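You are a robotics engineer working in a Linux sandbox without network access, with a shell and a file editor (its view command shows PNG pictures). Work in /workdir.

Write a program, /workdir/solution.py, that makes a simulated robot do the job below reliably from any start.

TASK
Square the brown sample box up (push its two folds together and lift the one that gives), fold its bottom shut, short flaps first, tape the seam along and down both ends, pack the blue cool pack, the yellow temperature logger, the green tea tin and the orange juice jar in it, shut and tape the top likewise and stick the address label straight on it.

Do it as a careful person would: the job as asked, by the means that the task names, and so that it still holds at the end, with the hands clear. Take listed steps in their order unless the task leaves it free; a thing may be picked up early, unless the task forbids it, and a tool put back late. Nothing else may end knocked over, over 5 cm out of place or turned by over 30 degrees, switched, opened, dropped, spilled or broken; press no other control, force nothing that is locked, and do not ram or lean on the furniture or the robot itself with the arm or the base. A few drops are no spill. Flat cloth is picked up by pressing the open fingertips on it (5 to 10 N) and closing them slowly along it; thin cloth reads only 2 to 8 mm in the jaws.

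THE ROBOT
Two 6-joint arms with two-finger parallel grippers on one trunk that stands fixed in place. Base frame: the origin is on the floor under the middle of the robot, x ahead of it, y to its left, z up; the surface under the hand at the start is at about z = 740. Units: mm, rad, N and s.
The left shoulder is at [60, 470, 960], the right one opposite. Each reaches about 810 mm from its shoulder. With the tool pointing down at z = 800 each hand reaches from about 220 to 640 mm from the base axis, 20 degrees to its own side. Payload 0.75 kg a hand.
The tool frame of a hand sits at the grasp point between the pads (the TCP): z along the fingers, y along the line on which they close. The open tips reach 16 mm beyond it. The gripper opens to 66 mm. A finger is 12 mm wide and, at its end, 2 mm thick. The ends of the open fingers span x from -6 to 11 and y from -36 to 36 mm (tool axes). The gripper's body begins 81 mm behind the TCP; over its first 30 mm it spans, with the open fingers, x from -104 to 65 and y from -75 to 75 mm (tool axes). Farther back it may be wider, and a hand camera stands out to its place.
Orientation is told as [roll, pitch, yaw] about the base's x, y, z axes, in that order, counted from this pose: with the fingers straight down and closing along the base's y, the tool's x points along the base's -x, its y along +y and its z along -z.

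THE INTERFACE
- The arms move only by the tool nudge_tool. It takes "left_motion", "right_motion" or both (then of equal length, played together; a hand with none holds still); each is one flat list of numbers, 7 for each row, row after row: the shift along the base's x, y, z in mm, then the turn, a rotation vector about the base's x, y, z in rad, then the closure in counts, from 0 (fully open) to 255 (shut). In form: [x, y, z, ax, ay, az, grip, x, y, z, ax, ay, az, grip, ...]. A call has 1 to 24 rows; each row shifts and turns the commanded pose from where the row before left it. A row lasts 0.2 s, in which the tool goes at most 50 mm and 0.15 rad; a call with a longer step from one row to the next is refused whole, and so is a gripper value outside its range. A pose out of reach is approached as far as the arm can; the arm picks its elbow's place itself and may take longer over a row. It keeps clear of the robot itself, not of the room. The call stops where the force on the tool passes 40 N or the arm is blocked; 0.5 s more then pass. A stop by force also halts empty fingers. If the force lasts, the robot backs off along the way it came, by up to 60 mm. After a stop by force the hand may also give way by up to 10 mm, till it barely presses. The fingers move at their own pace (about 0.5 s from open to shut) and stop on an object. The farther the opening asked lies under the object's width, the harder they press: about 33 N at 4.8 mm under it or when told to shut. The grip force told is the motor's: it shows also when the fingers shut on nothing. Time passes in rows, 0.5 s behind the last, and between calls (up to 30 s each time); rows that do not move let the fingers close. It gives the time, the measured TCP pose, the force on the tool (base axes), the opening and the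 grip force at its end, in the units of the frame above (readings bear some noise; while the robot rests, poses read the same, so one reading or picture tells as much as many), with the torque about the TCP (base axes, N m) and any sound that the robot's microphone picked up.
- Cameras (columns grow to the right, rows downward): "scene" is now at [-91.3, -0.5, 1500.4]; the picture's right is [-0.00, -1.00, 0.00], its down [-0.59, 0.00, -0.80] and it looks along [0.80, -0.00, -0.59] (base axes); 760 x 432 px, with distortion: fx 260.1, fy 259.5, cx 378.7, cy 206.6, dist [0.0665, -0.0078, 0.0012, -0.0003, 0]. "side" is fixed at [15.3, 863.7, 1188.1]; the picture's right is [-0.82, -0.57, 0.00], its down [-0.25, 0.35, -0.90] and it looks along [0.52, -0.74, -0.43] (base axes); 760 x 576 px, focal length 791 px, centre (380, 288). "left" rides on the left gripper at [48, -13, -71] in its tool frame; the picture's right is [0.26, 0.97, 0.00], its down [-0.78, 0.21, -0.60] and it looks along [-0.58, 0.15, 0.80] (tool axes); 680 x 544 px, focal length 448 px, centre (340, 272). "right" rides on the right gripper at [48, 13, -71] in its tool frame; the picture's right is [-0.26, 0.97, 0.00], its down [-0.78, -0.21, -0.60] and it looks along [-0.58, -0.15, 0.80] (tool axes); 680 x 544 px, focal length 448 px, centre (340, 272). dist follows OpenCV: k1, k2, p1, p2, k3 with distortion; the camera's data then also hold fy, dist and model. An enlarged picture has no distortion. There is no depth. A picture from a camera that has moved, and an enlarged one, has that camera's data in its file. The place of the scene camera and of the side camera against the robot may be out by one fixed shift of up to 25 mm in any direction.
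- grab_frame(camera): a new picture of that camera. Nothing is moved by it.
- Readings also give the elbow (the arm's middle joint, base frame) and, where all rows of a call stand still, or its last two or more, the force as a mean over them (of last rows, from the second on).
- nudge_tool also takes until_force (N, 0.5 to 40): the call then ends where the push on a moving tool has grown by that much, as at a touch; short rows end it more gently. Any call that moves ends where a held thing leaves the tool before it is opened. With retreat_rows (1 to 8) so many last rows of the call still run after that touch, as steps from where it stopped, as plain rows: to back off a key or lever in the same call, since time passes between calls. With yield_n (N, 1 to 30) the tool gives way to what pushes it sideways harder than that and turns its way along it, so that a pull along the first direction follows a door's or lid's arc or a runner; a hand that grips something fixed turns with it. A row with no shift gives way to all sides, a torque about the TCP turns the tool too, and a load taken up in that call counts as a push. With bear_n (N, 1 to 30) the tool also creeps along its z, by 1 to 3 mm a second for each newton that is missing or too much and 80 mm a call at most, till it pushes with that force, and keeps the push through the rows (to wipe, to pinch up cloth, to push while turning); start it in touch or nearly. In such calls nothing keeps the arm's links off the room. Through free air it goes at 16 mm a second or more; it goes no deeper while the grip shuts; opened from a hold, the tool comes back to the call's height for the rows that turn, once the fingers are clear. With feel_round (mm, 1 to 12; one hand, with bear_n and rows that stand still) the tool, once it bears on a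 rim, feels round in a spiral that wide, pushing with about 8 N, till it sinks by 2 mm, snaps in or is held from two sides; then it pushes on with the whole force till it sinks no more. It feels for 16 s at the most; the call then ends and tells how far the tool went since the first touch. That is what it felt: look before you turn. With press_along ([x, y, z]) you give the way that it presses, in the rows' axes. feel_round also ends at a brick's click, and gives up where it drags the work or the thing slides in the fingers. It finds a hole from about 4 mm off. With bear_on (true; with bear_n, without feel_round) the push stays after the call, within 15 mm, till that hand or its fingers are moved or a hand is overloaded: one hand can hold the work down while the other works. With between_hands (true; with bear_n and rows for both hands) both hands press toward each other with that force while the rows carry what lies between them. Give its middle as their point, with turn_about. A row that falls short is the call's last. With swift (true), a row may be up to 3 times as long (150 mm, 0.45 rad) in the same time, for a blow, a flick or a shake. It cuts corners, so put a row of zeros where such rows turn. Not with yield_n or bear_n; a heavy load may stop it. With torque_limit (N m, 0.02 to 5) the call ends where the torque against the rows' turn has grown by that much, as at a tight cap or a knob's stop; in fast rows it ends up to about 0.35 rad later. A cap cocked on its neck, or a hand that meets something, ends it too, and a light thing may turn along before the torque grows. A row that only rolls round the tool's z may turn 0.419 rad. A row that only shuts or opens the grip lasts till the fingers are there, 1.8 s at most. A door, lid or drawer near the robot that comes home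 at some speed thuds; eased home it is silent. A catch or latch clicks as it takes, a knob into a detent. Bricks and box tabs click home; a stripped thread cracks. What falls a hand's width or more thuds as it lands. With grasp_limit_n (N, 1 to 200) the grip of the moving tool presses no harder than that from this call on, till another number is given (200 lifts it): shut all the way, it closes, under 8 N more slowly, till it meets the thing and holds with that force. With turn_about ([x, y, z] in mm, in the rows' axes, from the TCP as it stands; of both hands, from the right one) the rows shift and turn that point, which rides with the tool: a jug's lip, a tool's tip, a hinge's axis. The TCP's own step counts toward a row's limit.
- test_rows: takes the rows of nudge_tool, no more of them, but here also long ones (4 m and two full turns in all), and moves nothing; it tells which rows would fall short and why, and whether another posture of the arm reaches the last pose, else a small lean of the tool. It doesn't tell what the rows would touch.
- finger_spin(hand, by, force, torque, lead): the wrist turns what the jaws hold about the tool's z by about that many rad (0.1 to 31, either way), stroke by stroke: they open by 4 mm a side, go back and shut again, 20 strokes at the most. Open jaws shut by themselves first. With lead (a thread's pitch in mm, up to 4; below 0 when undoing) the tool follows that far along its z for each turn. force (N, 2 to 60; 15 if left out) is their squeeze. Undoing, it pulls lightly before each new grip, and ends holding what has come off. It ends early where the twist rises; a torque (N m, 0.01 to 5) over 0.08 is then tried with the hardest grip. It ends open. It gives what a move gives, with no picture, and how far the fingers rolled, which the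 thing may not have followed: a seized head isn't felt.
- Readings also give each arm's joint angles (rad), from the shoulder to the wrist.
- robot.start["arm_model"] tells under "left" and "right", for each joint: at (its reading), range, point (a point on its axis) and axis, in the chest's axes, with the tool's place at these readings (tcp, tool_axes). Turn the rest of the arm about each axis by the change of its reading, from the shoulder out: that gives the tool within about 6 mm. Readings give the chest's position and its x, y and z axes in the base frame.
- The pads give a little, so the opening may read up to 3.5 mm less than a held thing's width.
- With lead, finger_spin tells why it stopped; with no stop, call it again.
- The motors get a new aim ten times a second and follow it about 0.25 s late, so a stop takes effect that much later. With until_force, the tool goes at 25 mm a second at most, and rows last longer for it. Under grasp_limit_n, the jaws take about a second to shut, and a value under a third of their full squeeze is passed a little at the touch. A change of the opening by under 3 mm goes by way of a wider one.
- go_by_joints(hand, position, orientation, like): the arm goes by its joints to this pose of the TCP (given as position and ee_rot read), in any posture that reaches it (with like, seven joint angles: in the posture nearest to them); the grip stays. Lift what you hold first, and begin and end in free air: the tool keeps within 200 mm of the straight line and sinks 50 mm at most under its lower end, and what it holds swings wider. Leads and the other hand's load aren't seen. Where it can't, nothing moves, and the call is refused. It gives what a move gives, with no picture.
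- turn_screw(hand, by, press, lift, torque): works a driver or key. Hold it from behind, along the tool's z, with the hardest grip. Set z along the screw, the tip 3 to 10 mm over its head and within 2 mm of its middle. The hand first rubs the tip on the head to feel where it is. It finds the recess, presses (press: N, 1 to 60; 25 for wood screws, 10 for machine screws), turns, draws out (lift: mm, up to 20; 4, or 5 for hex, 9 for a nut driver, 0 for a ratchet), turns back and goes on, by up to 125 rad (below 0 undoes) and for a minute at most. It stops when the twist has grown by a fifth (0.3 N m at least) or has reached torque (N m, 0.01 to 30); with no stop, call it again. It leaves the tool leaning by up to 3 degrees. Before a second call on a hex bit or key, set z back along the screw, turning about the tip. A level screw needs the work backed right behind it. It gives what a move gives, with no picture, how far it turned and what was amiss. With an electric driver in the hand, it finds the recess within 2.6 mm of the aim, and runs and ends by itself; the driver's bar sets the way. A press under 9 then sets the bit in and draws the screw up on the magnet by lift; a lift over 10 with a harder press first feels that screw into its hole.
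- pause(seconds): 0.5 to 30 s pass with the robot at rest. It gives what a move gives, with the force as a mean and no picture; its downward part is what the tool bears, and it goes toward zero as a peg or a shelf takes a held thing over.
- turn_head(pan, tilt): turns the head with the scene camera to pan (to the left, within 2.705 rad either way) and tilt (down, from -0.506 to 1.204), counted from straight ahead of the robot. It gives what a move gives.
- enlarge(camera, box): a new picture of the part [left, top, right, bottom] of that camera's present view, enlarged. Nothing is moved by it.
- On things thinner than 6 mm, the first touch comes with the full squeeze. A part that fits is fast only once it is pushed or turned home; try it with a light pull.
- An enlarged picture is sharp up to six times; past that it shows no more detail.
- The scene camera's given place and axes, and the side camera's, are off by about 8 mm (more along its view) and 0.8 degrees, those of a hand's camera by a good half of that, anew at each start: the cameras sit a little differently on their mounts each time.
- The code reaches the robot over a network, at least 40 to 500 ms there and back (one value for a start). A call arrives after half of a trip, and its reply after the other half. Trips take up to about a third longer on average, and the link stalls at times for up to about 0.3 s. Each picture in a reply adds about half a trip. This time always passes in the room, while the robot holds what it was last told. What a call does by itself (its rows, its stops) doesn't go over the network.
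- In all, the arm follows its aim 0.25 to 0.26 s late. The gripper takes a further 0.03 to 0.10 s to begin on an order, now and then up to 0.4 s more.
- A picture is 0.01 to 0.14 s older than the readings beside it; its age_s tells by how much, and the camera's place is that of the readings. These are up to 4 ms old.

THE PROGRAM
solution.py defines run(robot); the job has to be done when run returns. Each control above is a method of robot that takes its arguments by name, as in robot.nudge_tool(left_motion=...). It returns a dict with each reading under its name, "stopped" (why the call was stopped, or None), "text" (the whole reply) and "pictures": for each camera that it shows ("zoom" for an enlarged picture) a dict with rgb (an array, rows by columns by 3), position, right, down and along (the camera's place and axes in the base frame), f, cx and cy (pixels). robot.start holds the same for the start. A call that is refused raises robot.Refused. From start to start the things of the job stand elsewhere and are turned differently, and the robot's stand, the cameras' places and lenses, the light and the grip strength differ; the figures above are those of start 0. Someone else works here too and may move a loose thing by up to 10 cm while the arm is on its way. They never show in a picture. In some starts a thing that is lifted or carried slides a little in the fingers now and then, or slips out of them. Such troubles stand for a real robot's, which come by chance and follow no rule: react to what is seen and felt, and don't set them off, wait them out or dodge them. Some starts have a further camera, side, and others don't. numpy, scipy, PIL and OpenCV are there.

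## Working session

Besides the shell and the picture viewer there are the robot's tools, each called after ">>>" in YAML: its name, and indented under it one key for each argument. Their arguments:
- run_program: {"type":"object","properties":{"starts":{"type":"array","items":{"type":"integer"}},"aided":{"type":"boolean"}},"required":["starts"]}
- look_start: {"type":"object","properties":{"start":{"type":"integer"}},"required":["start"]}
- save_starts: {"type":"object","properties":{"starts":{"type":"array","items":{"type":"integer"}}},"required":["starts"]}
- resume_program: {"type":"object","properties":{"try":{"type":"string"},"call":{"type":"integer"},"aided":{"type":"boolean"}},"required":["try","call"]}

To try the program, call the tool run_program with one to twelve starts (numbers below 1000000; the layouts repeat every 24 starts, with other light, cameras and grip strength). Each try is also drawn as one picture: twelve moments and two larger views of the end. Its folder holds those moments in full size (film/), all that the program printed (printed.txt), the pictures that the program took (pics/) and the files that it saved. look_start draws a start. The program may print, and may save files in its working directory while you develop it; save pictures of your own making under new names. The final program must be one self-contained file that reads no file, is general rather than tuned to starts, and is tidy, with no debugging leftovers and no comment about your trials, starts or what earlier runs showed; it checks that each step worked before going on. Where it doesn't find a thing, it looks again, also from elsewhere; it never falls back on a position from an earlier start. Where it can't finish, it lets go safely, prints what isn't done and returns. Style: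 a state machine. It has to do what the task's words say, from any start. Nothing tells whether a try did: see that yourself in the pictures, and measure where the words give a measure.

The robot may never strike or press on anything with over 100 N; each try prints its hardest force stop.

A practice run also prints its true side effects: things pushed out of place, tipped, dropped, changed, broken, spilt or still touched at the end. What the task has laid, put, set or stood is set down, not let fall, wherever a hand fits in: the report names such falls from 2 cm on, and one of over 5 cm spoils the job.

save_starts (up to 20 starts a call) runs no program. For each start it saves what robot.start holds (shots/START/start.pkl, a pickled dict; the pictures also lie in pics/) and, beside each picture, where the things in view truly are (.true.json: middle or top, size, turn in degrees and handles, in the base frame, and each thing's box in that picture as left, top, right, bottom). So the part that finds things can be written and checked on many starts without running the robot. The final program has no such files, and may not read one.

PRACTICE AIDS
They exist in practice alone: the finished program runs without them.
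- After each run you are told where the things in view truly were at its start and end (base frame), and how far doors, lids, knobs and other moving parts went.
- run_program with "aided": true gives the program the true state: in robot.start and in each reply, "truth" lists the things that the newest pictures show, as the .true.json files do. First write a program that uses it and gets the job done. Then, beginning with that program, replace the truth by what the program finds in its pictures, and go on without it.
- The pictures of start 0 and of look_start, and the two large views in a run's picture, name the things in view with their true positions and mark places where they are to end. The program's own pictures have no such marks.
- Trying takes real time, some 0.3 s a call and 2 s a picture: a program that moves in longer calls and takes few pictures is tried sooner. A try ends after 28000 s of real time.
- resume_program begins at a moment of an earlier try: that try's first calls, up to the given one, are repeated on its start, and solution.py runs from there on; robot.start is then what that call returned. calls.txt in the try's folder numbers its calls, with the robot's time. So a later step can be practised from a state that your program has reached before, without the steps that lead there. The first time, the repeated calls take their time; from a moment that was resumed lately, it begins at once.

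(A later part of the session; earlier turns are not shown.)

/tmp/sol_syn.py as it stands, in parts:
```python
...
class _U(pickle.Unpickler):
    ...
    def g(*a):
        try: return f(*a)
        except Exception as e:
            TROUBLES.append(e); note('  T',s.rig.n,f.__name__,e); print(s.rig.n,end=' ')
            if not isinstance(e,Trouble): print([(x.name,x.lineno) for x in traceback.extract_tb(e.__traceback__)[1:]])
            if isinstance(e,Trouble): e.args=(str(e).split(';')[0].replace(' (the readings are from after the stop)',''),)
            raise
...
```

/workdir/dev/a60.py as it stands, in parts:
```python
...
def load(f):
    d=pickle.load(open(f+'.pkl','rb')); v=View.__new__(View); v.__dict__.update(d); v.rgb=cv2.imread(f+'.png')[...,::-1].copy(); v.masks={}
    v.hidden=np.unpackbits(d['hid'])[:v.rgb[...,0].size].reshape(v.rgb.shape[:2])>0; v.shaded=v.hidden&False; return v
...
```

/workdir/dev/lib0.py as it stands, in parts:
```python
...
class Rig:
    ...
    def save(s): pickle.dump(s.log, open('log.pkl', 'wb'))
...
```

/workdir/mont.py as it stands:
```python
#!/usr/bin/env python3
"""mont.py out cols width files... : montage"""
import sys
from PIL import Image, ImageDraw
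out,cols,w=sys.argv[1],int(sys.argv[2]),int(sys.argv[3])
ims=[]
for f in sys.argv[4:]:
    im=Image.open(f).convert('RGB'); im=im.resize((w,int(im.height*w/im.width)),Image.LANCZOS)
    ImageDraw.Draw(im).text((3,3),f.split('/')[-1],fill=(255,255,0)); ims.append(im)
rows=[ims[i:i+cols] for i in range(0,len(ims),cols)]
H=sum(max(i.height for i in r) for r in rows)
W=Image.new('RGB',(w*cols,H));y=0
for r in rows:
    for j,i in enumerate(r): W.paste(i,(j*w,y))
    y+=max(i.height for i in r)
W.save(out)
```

```bash
cd /workdir && sed -n 330,971p src/60_job.py | tail -c +29001
```

```text
 in the fingers, as the left hand's camera sees it."""
        hand, grip = self.right.now, self.held.grip
        guess = hand @ turn(X, 35, TIP) @ inverse(grip) @ turn(Y, 12, grip[:3, 3])
        agreement, frame, _ = self.label.fit([self.rig.hand_view(self.left)], guess, (16, 12, 6, 6, 10, 15), (24, 16, 10, 6, 4))
        slant = np.interp(heading(grip[:, 2]), (45, 60, 90), (13, 11, 0))       # of its short sides, when it hangs from a corner
        askew = wrap(heading(frame[:, 1]) - heading((hand @ inverse(grip))[:, 1])) - slant
        return askew if agreement > 0.7 and 3 < abs(askew) < 25 else 0.0

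    def lay_label(self):
        """Lowers the label on the box, pins it with the left hand and draws the right fingers out."""
        rig, left, right = self.rig, self.left, self.right
        grip = shift(0, 0, -LABEL_HEIGHT) @ self.held.grip
        left.opening = 50
        self.approach(lambda sign: [self.on_label(-70, 85, 115), self.on_label(20, 5, 0)] if sign > 0
                      else [self.label_spot(over) @ grip for over in (110, 0)])
        if self.glance(self.label):
            raise Slip("the label has stayed on its feeder")
        rig.move({right: self.label_spot(100) @ grip}, free=True)
        grip = turn(Z, -0.75 * self.label_askew(), grip[:3, 3]) @ grip
        rig.move({right: self.label_spot(90) @ grip}, free=True)
        rig.settle(right)
        self.unload()
        rig.move({right: self.label_spot(4) @ grip}, speed=40)
        rig.move({left: [self.on_label(20, 5, 30), self.on_label(20, 5, 4)]}, speed=70)
        rig.press({left: -10 * Z})
        rig.jaws({right: 10}, 5)
        rig.move({right: pose(-55 * unit(right.goal[:3, 2] * (1, 1, 0))) @ right.goal}, speed=30)
        rig.move({right: raised(right.goal, 90)})
        self.swing({right: rest_pose(right)})
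        for x, y in ((-20, -22), (-20, 22), (20, 22), (20, -22)):
            self.press_next(self.on_label(x, y, 4), 7)
        left.push = np.zeros(3)
        rig.move({left: raised(left.goal, 80)})
        return "check_label"

    def check_label(self):
        if self.held:
            return "lay_label"
        self.hands_away()
        self.see(self.box)
        guess = self.box.centre @ LABEL_PLACE @ shift(0, 0, -LABEL_HEIGHT)
        agreement, frame, _ = self.label.fit([self.close_up(self.box.points(), 0)], guess, reaches=(30, 16, 8, 4))
        if agreement < 0.5:
            self.mislay(self.label)
            raise Trouble("the label is not on the box")
        if abs(heading((inverse(guess) @ frame)[:, 0])) < 8:
            self.to_do.pop(0)
        return "finish"

    def finish(self):
        if self.to_do:
            self.let_go()
        if self.held:
            self.attempt(self.lay_down)
            self.let_go()
        if self.gun.astray and not (self.attempt(self.glance, self.gun) and self.gun.is_home()):
            self.to_do.append("put the tape gun back in its place")
        print("Not done: " + ", ".join(self.to_do) if self.to_do else "The parcel is done.")
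        return "done"

    def ease_off(self, arm):
        """Takes a hand off what it touches and up."""
        away = -2 * arm.push
        if self.held and self.held.arm is arm and self.held.thing is self.gun:
            away = 15 * unit((arm.goal - self.box.frame)[:3, 3] * (1, 1, 0))
        if not (self.held and self.held.arm is arm):
            arm.opening = min(arm.width + 10, OPENING)
        back, arm.push = pose(away) @ arm.goal, np.zeros(3)
        self.rig.move({arm: [back, arm.within_reach(raised(back, np.clip(1040 - back[2, 3], 70, 170)))]}, speed=70)

    def let_go(self):
        """Eases the hands off, puts back what is held, save the sticky label, and takes the hands out of the way."""
        for arm in self.arms[::-1]:
            self.attempt(self.ease_off, arm)
        if self.held and self.held.thing is not self.label:
            self.attempt(self.put_back)
        if self.held and self.held.thing in self.goods:
            self.attempt(self.lay_down)
        if not self.held:
            self.attempt(self.hands_away)

    def attempt(self, action, *arguments):
        """Gives what the action gives, or None if it runs into trouble."""
        try:
            return action(*arguments)
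        except (Trouble, ValueError, LookupError, cv2.error) as trouble:
            print("Trouble in %s: %s" % (action.__name__, trouble))
            if isinstance(trouble, Slip) and self.held:
                self.mislay(self.held.thing)
                self.unload()
            return None

    def tries(self, state=None):
        """How often a state, by default the present one, has been entered for the present step of the job."""
        return self.visits[state or self.state, len(self.to_do)]

    def advance(self):
        """Runs the present state and goes on to the next."""
        self.visits[self.state, len(self.to_do)] += 1
        if self.tries() > MOST_TRIES[self.state]:
            self.state = "finish"
        following = self.attempt(getattr(self, self.state))
        if following is None:
            self.let_go()
        self.state = following or FALLBACK.get(self.state, self.state)


def run(robot):
    job = Job(robot)
    while job.state != "done":
        job.advance()
```

```bash
cd /workdir && cat > dev/far.py <<'E'
# far.py RUN : montage of the hand-camera views of the far end wall (bottom and top tape)
import sys,glob,json,subprocess,numpy as np
run=sys.argv[1]; fs=[]
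for d in sorted(glob.glob('runs/%s_start*'%run)):
    got=[]
    for j in sorted(glob.glob(d+'/pics/*_right.json')):
        c=json.load(open(j))
        if c['position'][0]>520 and c['along'][0]<-0.3 and c['position'][2]<1010 and int(j.split('/')[-1].split('_')[0])>120: got.append(j[:-5]+'.png')
    print(d,[g.split('/')[-1] for g in got]); fs+=got
subprocess.run(['python3','mont.py','/tmp/far.png','6','280']+fs)
E
python3 dev/far.py 087
```

```text
runs/087_start3600 ['168_right.png', '171_right.png', '455_right.png', '458_right.png']
runs/087_start3602 []
runs/087_start3604 []
runs/087_start3606 ['173_right.png', '175_right.png', '470_right.png', '472_right.png']
runs/087_start3608 []
runs/087_start3610 []
runs/087_start3613 ['171_right.png', '174_right.png', '434_right.png', '437_right.png']
runs/087_start3615 ['181_right.png', '183_right.png', '471_right.png', '473_right.png']
runs/087_start3617 []
runs/087_start3619 []
runs/087_start3621 ['177_right.png', '179_right.png', '442_right.png', '444_right.png']
runs/087_start3623 []
```

View /tmp/far.png

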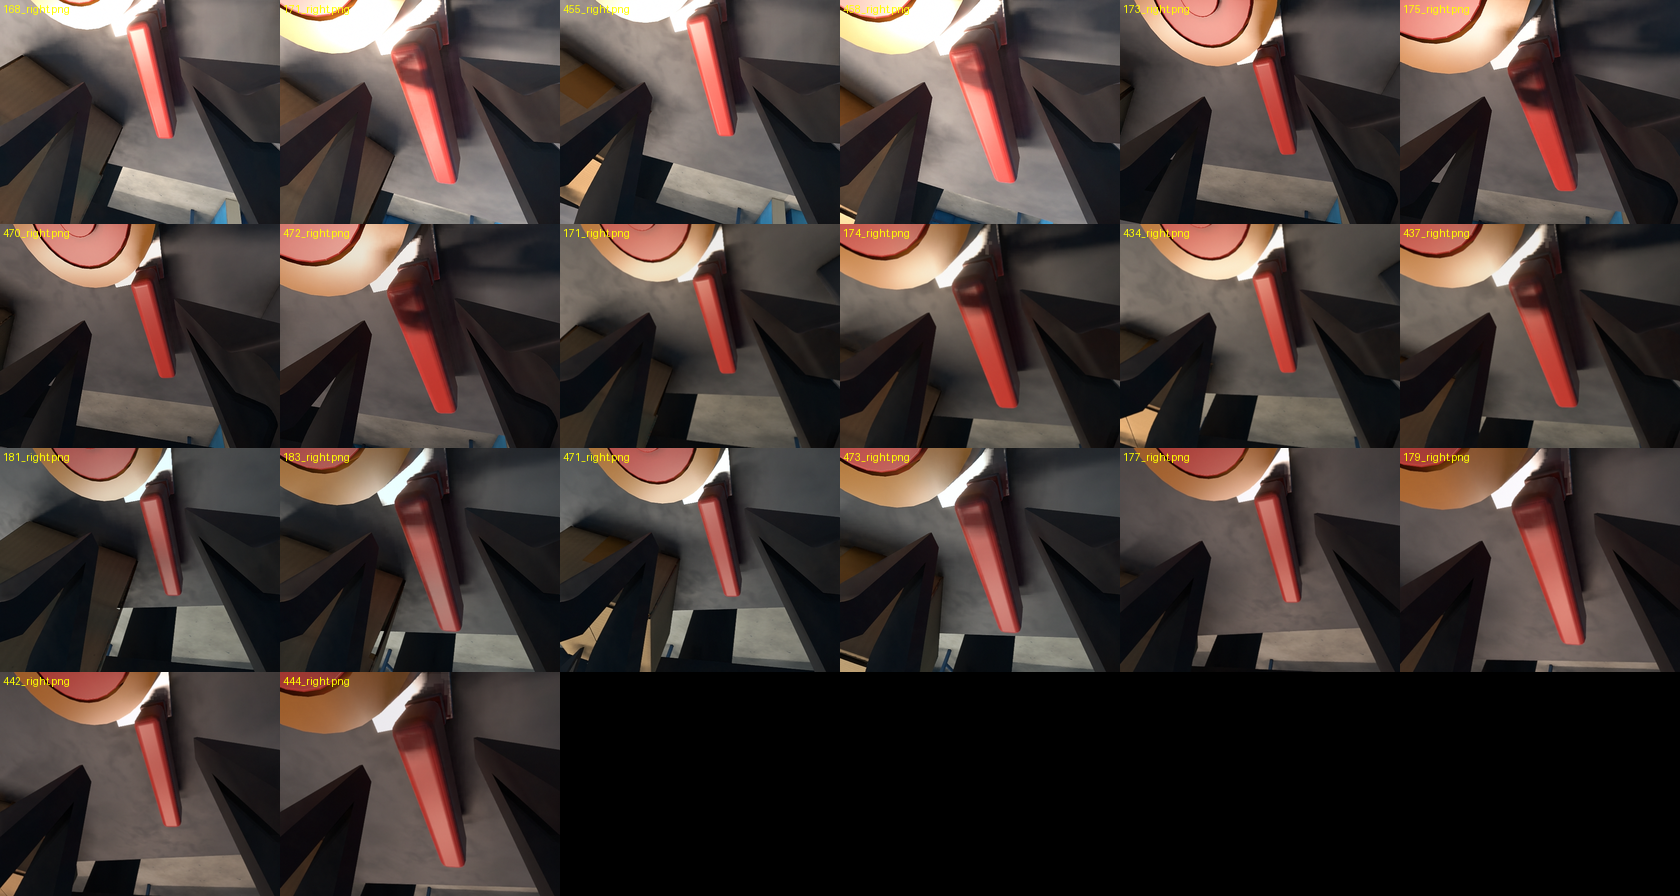

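```bash
cd /workdir && python3 - <<'E'
import glob,json,numpy as np
for j in sorted(glob.glob('runs/087_start3602/pics/*_right.json')):
    c=json.load(open(j)); print(j[-14:],np.round(c['position']),np.round(c['along'],2))
E
```

```text
000_right.json [ 289.  -96. 1091.] [ 0.57 -0.16 -0.8 ]
007_right.json [ 374. -373.  990.] [ 0.25  0.73 -0.64]
010_right.json [ 448. -384.  999.] [ 0.07  0.76 -0.65]
012_right.json [ 260. -122. 1076.] [ 0.55  0.12 -0.83]
015_right.json [ 336. -232. 1083.] [ 0.34  0.38 -0.86]
017_right.json [ 367.  -99. 1029.] [ 0.35  0.06 -0.94]
020_right.json [ 486. -233. 1008.] [-0.04  0.5  -0.86]
022_right.json [ 493.  -70. 1140.] [-0.05 -0.02 -1.  ]
025_right.json [ 357.  -56. 1121.] [ 0.29 -0.06 -0.95]
027_right.json [ 356.   71. 1090.] [ 0.29 -0.37 -0.88]
172_right.json [ 484. -432.  932.] [-0.58  0.36 -0.73]
175_right.json [ 465. -422.  871.] [-0.59  0.36 -0.73]
235_right.json [ 504. -284. 1027.] [-0.02  0.89 -0.46]
457_right.json [ 488. -432.  930.] [-0.59  0.34 -0.73]
459_right.json [ 468. -421.  871.] [-0.6   0.34 -0.72]
512_right.json [ 497. -281.  942.] [ 0.06  0.88 -0.48]
536_right.json [ 237. -658.  934.] [ 0.72  0.32 -0.62]
538_right.json [ 268. -643.  890.] [ 0.72  0.32 -0.62]
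```

```bash
cd /workdir && sed -i "s/if c\['position'\]\[0\]>520 and c\['along'\]\[0\]<-0.3 and c\['position'\]\[2\]<1010 and/if c['along'][1]>0.6 and/" dev/far.py && python3 dev/far.py 087
```

```text
runs/087_start3600 ['229_right.png', '511_right.png']
runs/087_start3602 ['235_right.png', '512_right.png']
runs/087_start3604 ['247_right.png', '535_right.png']
runs/087_start3606 ['231_right.png', '526_right.png']
runs/087_start3608 ['237_right.png', '497_right.png']
runs/087_start3610 ['238_right.png', '499_right.png']
runs/087_start3613 ['231_right.png', '494_right.png']
runs/087_start3615 ['240_right.png', '530_right.png']
runs/087_start3617 ['237_right.png', '534_right.png']
runs/087_start3619 ['244_right.png', '507_right.png']
runs/087_start3621 ['237_right.png', '498_right.png']
runs/087_start3623 ['238_right.png', '519_right.png']
```

View /tmp/far.png

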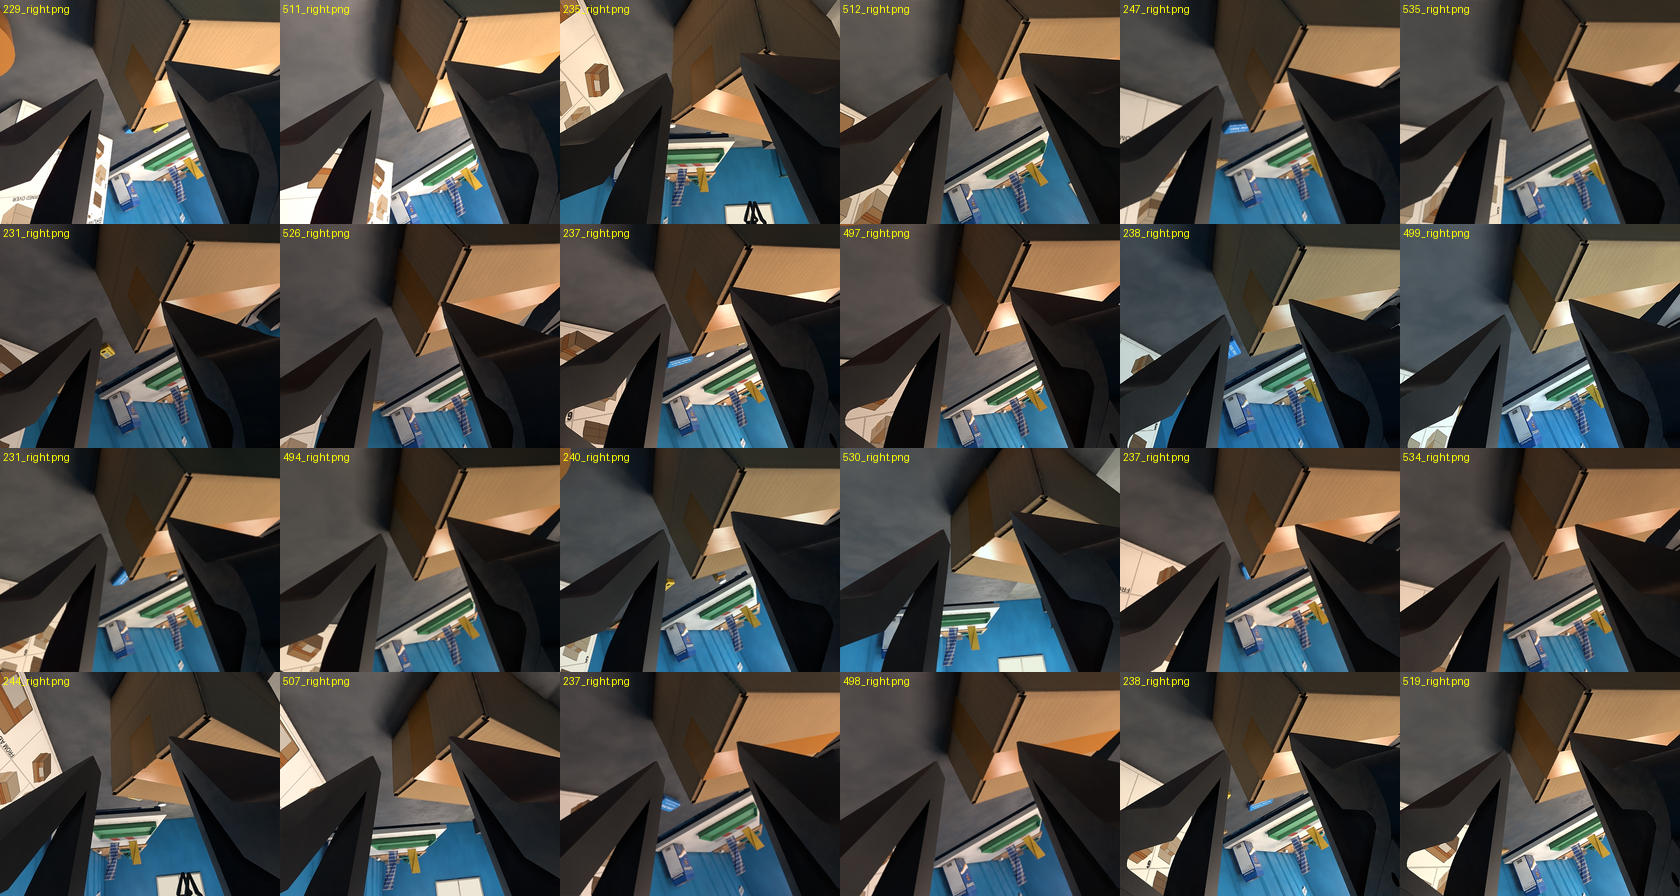

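```bash
cd /workdir && python3 - <<'E'
from PIL import Image
import numpy as np
fs=[('runs/087_start3619/pics/244_right.png',(240,40,560,320)),('runs/087_start3619/pics/507_right.png',(240,40,560,320)),('runs/087_start3615/pics/530_right.png',(240,40,560,320)),('runs/087_start3604/pics/535_right.png',(220,40,540,320))]
out=Image.new('RGB',(1600,1400))
for i,(f,b) in enumerate(fs):
    im=Image.open(f).convert('RGB').crop(b).resize((800,700),Image.LANCZOS)
    im=Image.fromarray(np.uint8(255*(np.array(im)/255.)**0.55))
    out.paste(im,((i%2)*800,(i//2)*700))
out.save('/tmp/z.png')
E
```

```text
(no output)
```

View /tmp/z.png

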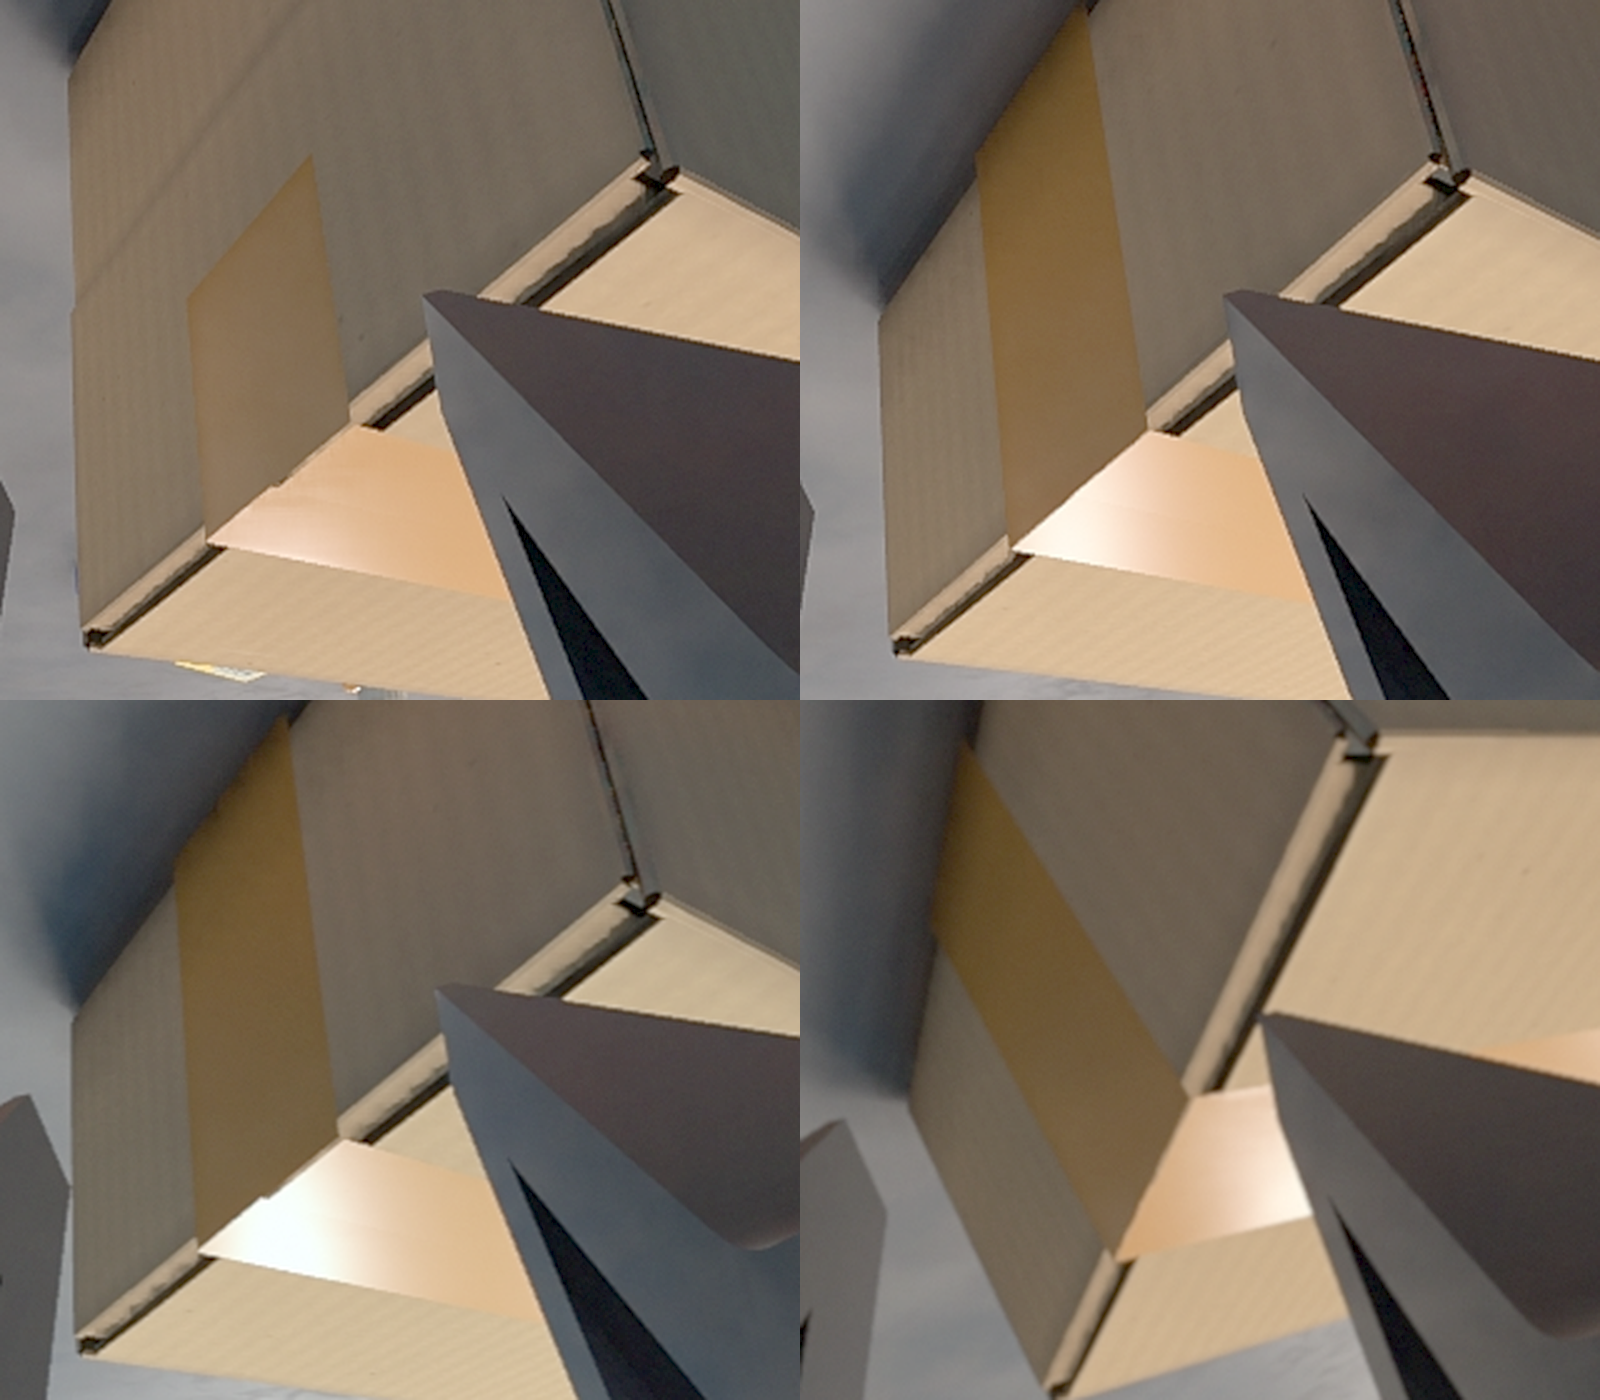

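```bash
cd /workdir && ./b dev/job.py
```

```text
(no output)
```

>>> run_program:
  starts: [699985,699987,699989,699991,699993,699995,699996,699998,700000,700002,700004,700006]
  aided: true

```text
start 699985: the program ran to its end; ended at 1054 s after 546 calls; force stops 0; side effects: none; picture: runs/088_start699985/film.png
truly, at the start (base frame, mm): brown sample box middle [295.0, 137.0, 742.0], turned -67.0 degrees; blue cool pack middle [476.0, 340.0, 752.0], turned -173.0 degrees; brown sample box inside top [254.0, 120.0, 828.0], turned -67.0 degrees; yellow temperature logger middle [331.0, 525.0, 750.0], turned -150.0 degrees; green tea tin middle [317.0, 358.0, 760.0], turned -131.0 degrees; orange juice jar middle [441.0, 497.0, 770.0], turned 161.0 degrees; address label middle [440.0, -403.0, 815.0], turned -92.0 degrees; brown sample box back wall middle [360.0, -20.0, 752.0], turned to 178.0 degrees (shut 90.0, open 0.0); brown sample box back bottom flap middle [274.0, -56.0, 752.0], turned to 0.0 degrees (shut 90.0, open 0.0); brown sample box front bottom flap middle [208.0, 101.0, 742.0], turned to 0.0 degrees (shut 90.0, open 0.0); brown sample box left wall middle [281.0, 169.0, 749.0], turned to 2.0 degrees (shut 90.0, open 0.0); brown sample box left bottom flap middle [198.0, 135.0, 749.0], turned to 0.0 degrees (shut 90.0, open 0.0); brown sample box back top flap middle [447.0, 16.0, 752.0], turned to 0.0 degrees (shut 90.0, open 0.0); brown sample box front top flap middle [381.0, 173.0, 742.0], turned to 0.0 degrees (shut 90.0, open 0.0); brown sample box left top flap middle [364.0, 204.0, 749.0], turned to 0.0 degrees (shut 90.0, open 0.0); brown sample box right top flap middle [457.0, -18.0, 745.0], turned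 to -0.0 degrees (shut 90.0, open 0.0)
truly, at the end (base frame, mm): brown sample box middle [406.0, 116.0, 792.0], turned -43.0 degrees; blue cool pack middle [345.0, 48.0, 759.0], turned 137.0 degrees; brown sample box inside top [347.0, 53.0, 748.0], turned -43.0 degrees; yellow temperature logger middle [344.0, 45.0, 781.0], turned -47.0 degrees; green tea tin middle [386.0, 96.0, 763.0], turned 24.0 degrees; orange juice jar middle [305.0, 5.0, 774.0], turned -43.0 degrees; address label middle [316.0, 18.0, 845.0], turned -132.0 degrees; label feeder middle [466.0, -404.0, 777.0], turned -92.0 degrees; brown sample box left top flap middle [289.0, 106.0, 839.0], turned to 90.0 degrees (shut 90.0, open 0.0); red tape gun middle [441.0, -208.0, 769.0], turned 8.0 degrees
truly, parts that move: brown sample box back wall turns from 90 (shut) to 0 (open) degrees: 178 at the start, 45 to 178 on the way, 90 at the end; brown sample box back bottom flap turns from 90 (shut) to 0 (open) degrees: 0 at the start, 0 to 90.3 on the way, 90 at the end; brown sample box front bottom flap turns from 90 (shut) to 0 (open) degrees: 0 at the start, 0 to 90.3 on the way, 90 at the end; brown sample box left wall turns from 90 (shut) to 0 (open) degrees: 2 at the start, 2 to 135 on the way, 90 at the end; brown sample box left bottom flap turns from 90 (shut) to 0 (open) degrees: 0 at the start, -0.1 to 158.9 on the way, 89.7 at the end; brown sample box back top flap turns from 90 (shut) to 0 (open) degrees: 0 at the start, -71 to 90.3 on the way, 90.3 at the end; brown sample box front top flap turns from 90 (shut) to 0 (open) degrees: 0 at the start, -72.4 to 90.3 on the way, 90.2 at the end; brown sample box left top flap turns from 90 (shut) to 0 (open) degrees: 0 at the start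, 0 to 159 on the way, 90 at the end
hang q 0.87 b 75 askew 0.6
label q 1.0 [ 0.3 -1.6  0.9]
The parcel is done.
ended in done top call 546 TQ r tape b far 10.3; r tape b near 10.4; r tape t far 11.0; r tape t near 10.7;
real 964 cpu 34

start 699987: the program ran to its end; ended at 1208 s after 623 calls; force stops 0; side effects: none; picture: runs/088_start699987/film.png
truly, at the start (base frame, mm): brown sample box middle [415.0, 170.0, 742.0], turned -90.0 degrees; blue cool pack middle [585.0, 454.0, 752.0], turned 176.0 degrees; brown sample box inside top [370.0, 170.0, 828.0], turned -90.0 degrees; yellow temperature logger middle [416.0, 466.0, 750.0], turned -163.0 degrees; green tea tin middle [301.0, 328.0, 760.0], turned 100.0 degrees; orange juice jar middle [407.0, 358.0, 770.0], turned 14.0 degrees; address label middle [410.0, -390.0, 815.0], turned -90.0 degrees; brown sample box back bottom flap middle [321.0, 0.0, 752.0], turned to 0.0 degrees (shut 90.0, open 0.0); brown sample box back wall middle [415.0, 0.0, 752.0], turned to 178.0 degrees (shut 90.0, open 0.0); brown sample box front bottom flap middle [321.0, 170.0, 742.0], turned to 0.0 degrees (shut 90.0, open 0.0); brown sample box left bottom flap middle [325.0, 205.0, 749.0], turned to 0.0 degrees (shut 90.0, open 0.0); brown sample box left wall middle [415.0, 205.0, 749.0], turned to 2.0 degrees (shut 90.0, open 0.0); brown sample box back top flap middle [509.0, 0.0, 752.0], turned to 0.0 degrees (shut 90.0, open 0.0); brown sample box front top flap middle [509.0, 170.0, 742.0], turned to 0.0 degrees (shut 90.0, open 0.0); brown sample box left top flap middle [505.0, 205.0, 749.0], turned to 0.0 degrees (shut 90.0, open 0.0); red tape gun middle [424.0, -233.0, 769.0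], turned 5.0 degrees
truly, at the end (base frame, mm): brown sample box middle [454.0, 86.0, 792.0], turned -42.0 degrees; blue cool pack middle [392.0, 14.0, 759.0], turned 138.0 degrees; brown sample box inside top [395.0, 22.0, 748.0], turned -42.0 degrees; yellow temperature logger middle [388.0, 13.0, 781.0], turned 137.0 degrees; green tea tin middle [434.0, 66.0, 763.0], turned -104.0 degrees; orange juice jar middle [351.0, -23.0, 774.0], turned 137.0 degrees; address label middle [367.0, -13.0, 845.0], turned -132.0 degrees; label feeder middle [436.0, -390.0, 777.0], turned -90.0 degrees; red tape gun middle [427.0, -233.0, 769.0], turned 6.0 degrees
truly, parts that move: brown sample box back bottom flap turns from 90 (shut) to 0 (open) degrees: 0 at the start, 0 to 90.3 on the way, 90 at the end; brown sample box back wall turns from 90 (shut) to 0 (open) degrees: 178 at the start, 45 to 178 on the way, 89.9 at the end; brown sample box front bottom flap turns from 90 (shut) to 0 (open) degrees: 0 at the start, 0 to 90.4 on the way, 90 at the end; brown sample box left bottom flap turns from 90 (shut) to 0 (open) degrees: 0 at the start, 0 to 158.7 on the way, 89.7 at the end; brown sample box left wall turns from 90 (shut) to 0 (open) degrees: 2 at the start, 2 to 135 on the way, 90.1 at the end; brown sample box back top flap turns from 90 (shut) to 0 (open) degrees: 0 at the start, -70 to 90.4 on the way, 90.3 at the end; brown sample box front top flap turns from 90 (shut) to 0 (open) degrees: 0 at the start, -68.6 to 90.4 on the way, 90.2 at the end; brown sample box left top flap turns from 90 (shut) to 0 (open) degrees: 0 at the start, 0 to 159.3 on the way, 90 at the end
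213 Trouble in check_tape: the tape has gaps
hang q 0.88 b 75 askew -0.6
label q 1.0 [2.  0.4 0.7]
The parcel is done.
ended in done top call 623 TQ r square_up l far 10.4; r tape b near 10.3; r tape t far 11.3;
real 1088 cpu 39

start 699989: the program ran to its end; ended at 1215 s after 599 calls; force stops 0; side effects: parcel left is still touched; picture: runs/088_start699989/film.png
truly, at the start (base frame, mm): brown sample box middle [456.0, 127.0, 742.0], turned -107.0 degrees; blue cool pack middle [643.0, 384.0, 752.0], turned 6.0 degrees; brown sample box inside top [413.0, 140.0, 828.0], turned -107.0 degrees; yellow temperature logger middle [482.0, 451.0, 750.0], turned -67.0 degrees; green tea tin middle [386.0, 446.0, 760.0], turned 140.0 degrees; orange juice jar middle [402.0, 351.0, 770.0], turned -39.0 degrees; address label middle [485.0, -493.0, 815.0], turned -71.0 degrees; brown sample box back bottom flap middle [317.0, -9.0, 752.0], turned to 0.0 degrees (shut 90.0, open 0.0); brown sample box back wall middle [407.0, -36.0, 752.0], turned to 178.0 degrees (shut 90.0, open 0.0); brown sample box right bottom flap middle [311.0, -44.0, 745.0], turned to -0.0 degrees (shut 90.0, open 0.0); brown sample box back top flap middle [497.0, -63.0, 752.0], turned to 0.0 degrees (shut 90.0, open 0.0); brown sample box front bottom flap middle [366.0, 154.0, 742.0], turned to 0.0 degrees (shut 90.0, open 0.0); brown sample box left bottom flap middle [380.0, 187.0, 749.0], turned to 0.0 degrees (shut 90.0, open 0.0); brown sample box left wall middle [466.0, 161.0, 749.0], turned to 2.0 degrees (shut 90.0, open 0.0); brown sample box front top flap middle [546.0, 100.0, 742.0], turned to 0.0 degrees (shut 90.0, open 0.0); brown sample box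 left top flap middle [552.0, 135.0, 749.0], turned to 0.0 degrees (shut 90.0, open 0.0)
truly, at the end (base frame, mm): brown sample box middle [373.0, -21.0, 792.0], turned -36.0 degrees; blue cool pack middle [320.0, -97.0, 759.0], turned -36.0 degrees; brown sample box inside top [323.0, -91.0, 748.0], turned -36.0 degrees; yellow temperature logger middle [322.0, -97.0, 781.0], turned -37.0 degrees; green tea tin middle [357.0, -45.0, 764.0], turned -59.0 degrees; orange juice jar middle [288.0, -143.0, 774.0], turned -36.0 degrees; address label middle [297.0, -129.0, 845.0], turned -125.0 degrees; label feeder middle [510.0, -485.0, 777.0], turned -71.0 degrees; brown sample box back top flap middle [298.0, -127.0, 843.0], turned to 90.2 degrees (shut 90.0, open 0.0); brown sample box right top flap middle [387.0, -138.0, 839.0], turned to 89.9 degrees (shut 90.0, open 0.0); brown sample box back wall middle [273.0, -162.0, 792.0], turned to 90.3 degrees (shut 90.0, open 0.0); brown sample box right wall middle [422.0, -163.0, 792.0], turned to 89.7 degrees (shut 90.0, open 0.0)
truly, parts that move: brown sample box back bottom flap turns from 90 (shut) to 0 (open) degrees: 0 at the start, 0 to 90.4 on the way, 90 at the end; brown sample box back wall turns from 90 (shut) to 0 (open) degrees: 178 at the start, 45 to 178 on the way, 90.3 at the end; brown sample box right bottom flap turns from 90 (shut) to 0 (open) degrees: -0 at the start, -0 to 158.8 on the way, 89.7 at the end; brown sample box back top flap turns from 90 (shut) to 0 (open) degrees: 0 at the start, -70.8 to 90.5 on the way, 90.2 at the end; brown sample box front bottom flap turns from 90 (shut) to 0 (open) degrees: 0 at the start, 0 to 90.4 on the way, 90 at the end; brown sample box left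 bottom flap turns from 90 (shut) to 0 (open) degrees: 0 at the start, 0 to 158.7 on the way, 89.7 at the end; brown sample box left wall turns from 90 (shut) to 0 (open) degrees: 2 at the start, 2 to 135 on the way, 89.7 at the end; brown sample box front top flap turns from 90 (shut) to 0 (open) degrees: 0 at the start, -69.7 to 90.5 on the way, 90 at the end
460 Trouble in tape: stopped in row 5 (left hand): the arm was blocked
481 Trouble in check_tape: the seam is not taped
hang q 0.82 b 44 askew -0.8
label q 1.0 [-0.3 -1.2  0.6]
The parcel is done.
ended in done top call 599 TQ r square_up l far 10.2;
real 1126 cpu 43

start 699991: the program ran to its end; ended at 1008 s after 524 calls; force stops 0; side effects: none; picture: runs/088_start699991/film.png
truly, at the start (base frame, mm): brown sample box middle [414.0, 61.0, 742.0], turned -83.0 degrees; blue cool pack middle [502.0, 464.0, 752.0], turned -8.0 degrees; brown sample box inside top [369.0, 55.0, 828.0], turned -83.0 degrees; yellow temperature logger middle [430.0, 342.0, 750.0], turned 27.0 degrees; green tea tin middle [346.0, 442.0, 760.0], turned 80.0 degrees; orange juice jar middle [470.0, 251.0, 770.0], turned -173.0 degrees; address label middle [384.0, -498.0, 815.0], turned -83.0 degrees; brown sample box back bottom flap middle [341.0, -119.0, 752.0], turned to 0.0 degrees (shut 90.0, open 0.0); brown sample box front bottom flap middle [320.0, 49.0, 742.0], turned to 0.0 degrees (shut 90.0, open 0.0); brown sample box left bottom flap middle [320.0, 84.0, 749.0], turned to 0.0 degrees (shut 90.0, open 0.0); brown sample box back wall middle [435.0, -108.0, 752.0], turned to 178.0 degrees (shut 90.0, open 0.0); brown sample box left wall middle [409.0, 96.0, 749.0], turned to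 2.0 degrees (shut 90.0, open 0.0); brown sample box back top flap middle [528.0, -96.0, 752.0], turned to 0.0 degrees (shut 90.0, open 0.0); brown sample box front top flap middle [507.0, 72.0, 742.0], turned to 0.0 degrees (shut 90.0, open 0.0); brown sample box left top flap middle [498.0, 107.0, 749.0], turned to 0.0 degrees (shut 90.0, open 0.0); red tape gun middle [407.0, -305.0, 769.0], turned 2.0 degrees
truly, at the end (base frame, mm): brown sample box middle [398.0, 53.0, 792.0], turned -34.0 degrees; blue cool pack middle [347.0, -22.0, 759.0], turned -34.0 degrees; brown sample box inside top [350.0, -19.0, 748.0], turned -34.0 degrees; yellow temperature logger middle [345.0, -25.0, 781.0], turned 144.0 degrees; green tea tin middle [381.0, 30.0, 763.0], turned -119.0 degrees; orange juice jar middle [314.0, -71.0, 774.0], turned 146.0 degrees; address label middle [326.0, -55.0, 845.0], turned -124.0 degrees; label feeder middle [410.0, -494.0, 777.0], turned -83.0 degrees; red tape gun middle [410.0, -303.0, 769.0], turned 2.0 degrees
truly, parts that move: brown sample box back bottom flap turns from 90 (shut) to 0 (open) degrees: 0 at the start, 0 to 90.4 on the way, 90 at the end; brown sample box front bottom flap turns from 90 (shut) to 0 (open) degrees: 0 at the start, 0 to 90.4 on the way, 90 at the end; brown sample box left bottom flap turns from 90 (shut) to 0 (open) degrees: 0 at the start, 0 to 158.7 on the way, 89.7 at the end; brown sample box back wall turns from 90 (shut) to 0 (open) degrees: 178 at the start, 45 to 178 on the way, 90 at the end; brown sample box left wall turns from 90 (shut) to 0 (open) degrees: 2 at the start, 2 to 135 on the way, 90 at the end; brown sample box back top flap turns from 90 (shut) to 0 (open) degrees: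 0 at the start, -70.6 to 90.4 on the way, 90.3 at the end; brown sample box front top flap turns from 90 (shut) to 0 (open) degrees: 0 at the start, -68.5 to 90.4 on the way, 90.2 at the end; brown sample box left top flap turns from 90 (shut) to 0 (open) degrees: 0 at the start, 0 to 158.9 on the way, 90 at the end
hang q 0.88 b 60 askew 0.0
label q 1.0 [0.2 1.7 0.1]
The parcel is done.
ended in done top call 524
real 932 cpu 36

start 699993: the program ran to its end; ended at 977 s after 532 calls; force stops 0; side effects: none; picture: runs/088_start699993/film.png
truly, at the start (base frame, mm): brown sample box middle [380.0, 17.0, 742.0], turned -94.0 degrees; blue cool pack middle [487.0, 307.0, 752.0], turned 177.0 degrees; brown sample box inside top [336.0, 20.0, 828.0], turned -94.0 degrees; yellow temperature logger middle [428.0, 439.0, 750.0], turned 36.0 degrees; green tea tin middle [298.0, 250.0, 760.0], turned 47.0 degrees; orange juice jar middle [451.0, 192.0, 770.0], turned 19.0 degrees; address label middle [454.0, -576.0, 815.0], turned -57.0 degrees; brown sample box back wall middle [368.0, -153.0, 752.0], turned to 178.0 degrees (shut 90.0, open 0.0); brown sample box left wall middle [383.0, 52.0, 749.0], turned to 2.0 degrees (shut 90.0, open 0.0); brown sample box front bottom flap middle [287.0, 24.0, 742.0], turned to 0.0 degrees (shut 90.0, open 0.0); brown sample box back bottom flap middle [274.0, -146.0, 752.0], turned to 0.0 degrees (shut 90.0, open 0.0); brown sample box left bottom flap middle [293.0, 58.0, 749.0], turned to 0.0 degrees (shut 90.0, open 0.0); brown sample box front top flap middle [474.0, 10.0, 742.0], turned to 0.0 degrees (shut 90.0, open 0.0); brown sample box back top flap middle [461.0, -160.0, 752.0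], turned to 0.0 degrees (shut 90.0, open 0.0); brown sample box left top flap middle [472.0, 45.0, 749.0], turned to 0.0 degrees (shut 90.0, open 0.0); red tape gun middle [511.0, -348.0, 769.0], turned -11.0 degrees
truly, at the end (base frame, mm): brown sample box middle [396.0, 47.0, 792.0], turned -33.0 degrees; blue cool pack middle [346.0, -32.0, 759.0], turned 148.0 degrees; brown sample box inside top [349.0, -26.0, 748.0], turned -33.0 degrees; yellow temperature logger middle [340.0, -32.0, 781.0], turned 148.0 degrees; green tea tin middle [381.0, 22.0, 763.0], turned -121.0 degrees; orange juice jar middle [313.0, -77.0, 774.0], turned 57.0 degrees; address label middle [322.0, -65.0, 845.0], turned -124.0 degrees; label feeder middle [476.0, -562.0, 777.0], turned -57.0 degrees; red tape gun middle [512.0, -347.0, 769.0], turned -10.0 degrees
truly, parts that move: brown sample box back wall turns from 90 (shut) to 0 (open) degrees: 178 at the start, 45.6 to 178 on the way, 90.2 at the end; brown sample box left wall turns from 90 (shut) to 0 (open) degrees: 2 at the start, 2 to 134.4 on the way, 89.8 at the end; brown sample box front bottom flap turns from 90 (shut) to 0 (open) degrees: 0 at the start, 0 to 90.3 on the way, 90 at the end; brown sample box back bottom flap turns from 90 (shut) to 0 (open) degrees: 0 at the start, 0 to 90.3 on the way, 90 at the end; brown sample box left bottom flap turns from 90 (shut) to 0 (open) degrees: 0 at the start, 0 to 159.1 on the way, 89.7 at the end; brown sample box front top flap turns from 90 (shut) to 0 (open) degrees: 0 at the start, -72.8 to 90.3 on the way, 90.2 at the end; brown sample box back top flap turns from 90 (shut) to 0 (open) degrees: 0 at the start, -70.1 to 90.3 on the way, 90.3 at the end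; brown sample box left top flap turns from 90 (shut) to 0 (open) degrees: 0 at the start, 0 to 158.7 on the way, 90 at the end
hang q 0.85 b 44 askew -2.5
label q 1.0 [-2.8 -2.2 -1.3]
The parcel is done.
ended in done top call 532
real 923 cpu 35

start 699995: the program ran to its end; ended at 1291 s after 662 calls; force stops 0; side effects: none; picture: runs/088_start699995/film.png
truly, at the start (base frame, mm): brown sample box middle [515.0, 170.0, 742.0], turned -90.0 degrees; blue cool pack middle [514.0, 537.0, 752.0], turned 71.0 degrees; brown sample box inside top [470.0, 170.0, 828.0], turned -90.0 degrees; yellow temperature logger middle [685.0, 375.0, 750.0], turned 176.0 degrees; green tea tin middle [347.0, 464.0, 760.0], turned 50.0 degrees; orange juice jar middle [407.0, 548.0, 770.0], turned 35.0 degrees; address label middle [510.0, -390.0, 815.0], turned -90.0 degrees; brown sample box back bottom flap middle [421.0, 0.0, 752.0], turned to 0.0 degrees (shut 90.0, open 0.0); brown sample box right bottom flap middle [425.0, -35.0, 745.0], turned to -0.0 degrees (shut 90.0, open 0.0); brown sample box front bottom flap middle [421.0, 170.0, 742.0], turned to 0.0 degrees (shut 90.0, open 0.0); brown sample box left bottom flap middle [425.0, 205.0, 749.0], turned to 0.0 degrees (shut 90.0, open 0.0); brown sample box back wall middle [515.0, 0.0, 752.0], turned to 178.0 degrees (shut 90.0, open 0.0); brown sample box left wall middle [515.0, 205.0, 749.0], turned to 2.0 degrees (shut 90.0, open 0.0); brown sample box back top flap middle [609.0, 0.0, 752.0], turned to 0.0 degrees (shut 90.0, open 0.0); brown sample box front top flap middle [609.0, 170.0, 742.0], turned to 0.0 degrees (shut 90.0, open 0.0); red tape gun middle [524.0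, -233.0, 769.0], turned 5.0 degrees
truly, at the end (base frame, mm): brown sample box middle [450.0, 64.0, 792.0], turned -44.0 degrees; blue cool pack middle [385.0, -2.0, 759.0], turned -43.0 degrees; brown sample box inside top [390.0, 1.0, 748.0], turned -44.0 degrees; yellow temperature logger middle [383.0, -1.0, 781.0], turned 133.0 degrees; green tea tin middle [428.0, 45.0, 763.0], turned 140.0 degrees; orange juice jar middle [346.0, -43.0, 774.0], turned 136.0 degrees; address label middle [358.0, -30.0, 845.0], turned -133.0 degrees; label feeder middle [536.0, -390.0, 777.0], turned -90.0 degrees
truly, parts that move: brown sample box back bottom flap turns from 90 (shut) to 0 (open) degrees: 0 at the start, 0 to 90.4 on the way, 90 at the end; brown sample box right bottom flap turns from 90 (shut) to 0 (open) degrees: -0 at the start, -0 to 159.2 on the way, 89.7 at the end; brown sample box front bottom flap turns from 90 (shut) to 0 (open) degrees: 0 at the start, 0 to 90.4 on the way, 90 at the end; brown sample box left bottom flap turns from 90 (shut) to 0 (open) degrees: 0 at the start, 0 to 159.3 on the way, 89.7 at the end; brown sample box back wall turns from 90 (shut) to 0 (open) degrees: 178 at the start, 45.7 to 178 on the way, 90.2 at the end; brown sample box left wall turns from 90 (shut) to 0 (open) degrees: 2 at the start, 2 to 134.3 on the way, 89.8 at the end; brown sample box back top flap turns from 90 (shut) to 0 (open) degrees: 0 at the start, -72.2 to 90.3 on the way, 90.3 at the end; brown sample box front top flap turns from 90 (shut) to 0 (open) degrees: 0 at the start, -69.9 to 90.3 on the way, 90.2 at the end
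216 Trouble in check_tape: the tape has gaps
hang q 0.84 b 45 askew -1.4
label q 1.0 [-2.4 -0.2  0.4]
The parcel is done.
ended in done top call 662 TQ r tape b far 10.7; r tape t far 11.0;
real 1124 cpu 40

start 699996: the program ran to its end; ended at 1058 s after 522 calls; force stops 0; side effects: none; picture: runs/088_start699996/film.png
truly, at the start (base frame, mm): brown sample box middle [407.0, 57.0, 742.0], turned -85.0 degrees; blue cool pack middle [559.0, 400.0, 752.0], turned 108.0 degrees; brown sample box inside top [363.0, 53.0, 828.0], turned -85.0 degrees; yellow temperature logger middle [384.0, 381.0, 750.0], turned 86.0 degrees; green tea tin middle [322.0, 268.0, 760.0], turned 70.0 degrees; orange juice jar middle [424.0, 273.0, 770.0], turned -56.0 degrees; address label middle [489.0, -531.0, 815.0], turned -97.0 degrees; brown sample box back bottom flap middle [328.0, -120.0, 752.0], turned to 0.0 degrees (shut 90.0, open 0.0); brown sample box back wall middle [422.0, -112.0, 752.0], turned to 178.0 degrees (shut 90.0, open 0.0); brown sample box front bottom flap middle [313.0, 49.0, 742.0], turned to 0.0 degrees (shut 90.0, open 0.0); brown sample box back top flap middle [515.0, -104.0, 752.0], turned to 0.0 degrees (shut 90.0, open 0.0); brown sample box left bottom flap middle [314.0, 84.0, 749.0], turned to 0.0 degrees (shut 90.0, open 0.0); brown sample box right top flap middle [514.0, -140.0, 745.0], turned to -0.0 degrees (shut 90.0, open 0.0); brown sample box left wall middle [404.0, 92.0, 749.0], turned to 2.0 degrees (shut 90.0, open 0.0); red tape gun middle [409.0, -310.0, 769.0], turned 25.0 degrees; brown sample box front top flap middle [500.0, 65.0, 742.0], turned to 0.0 degrees (shut 90.0, open 0.0)
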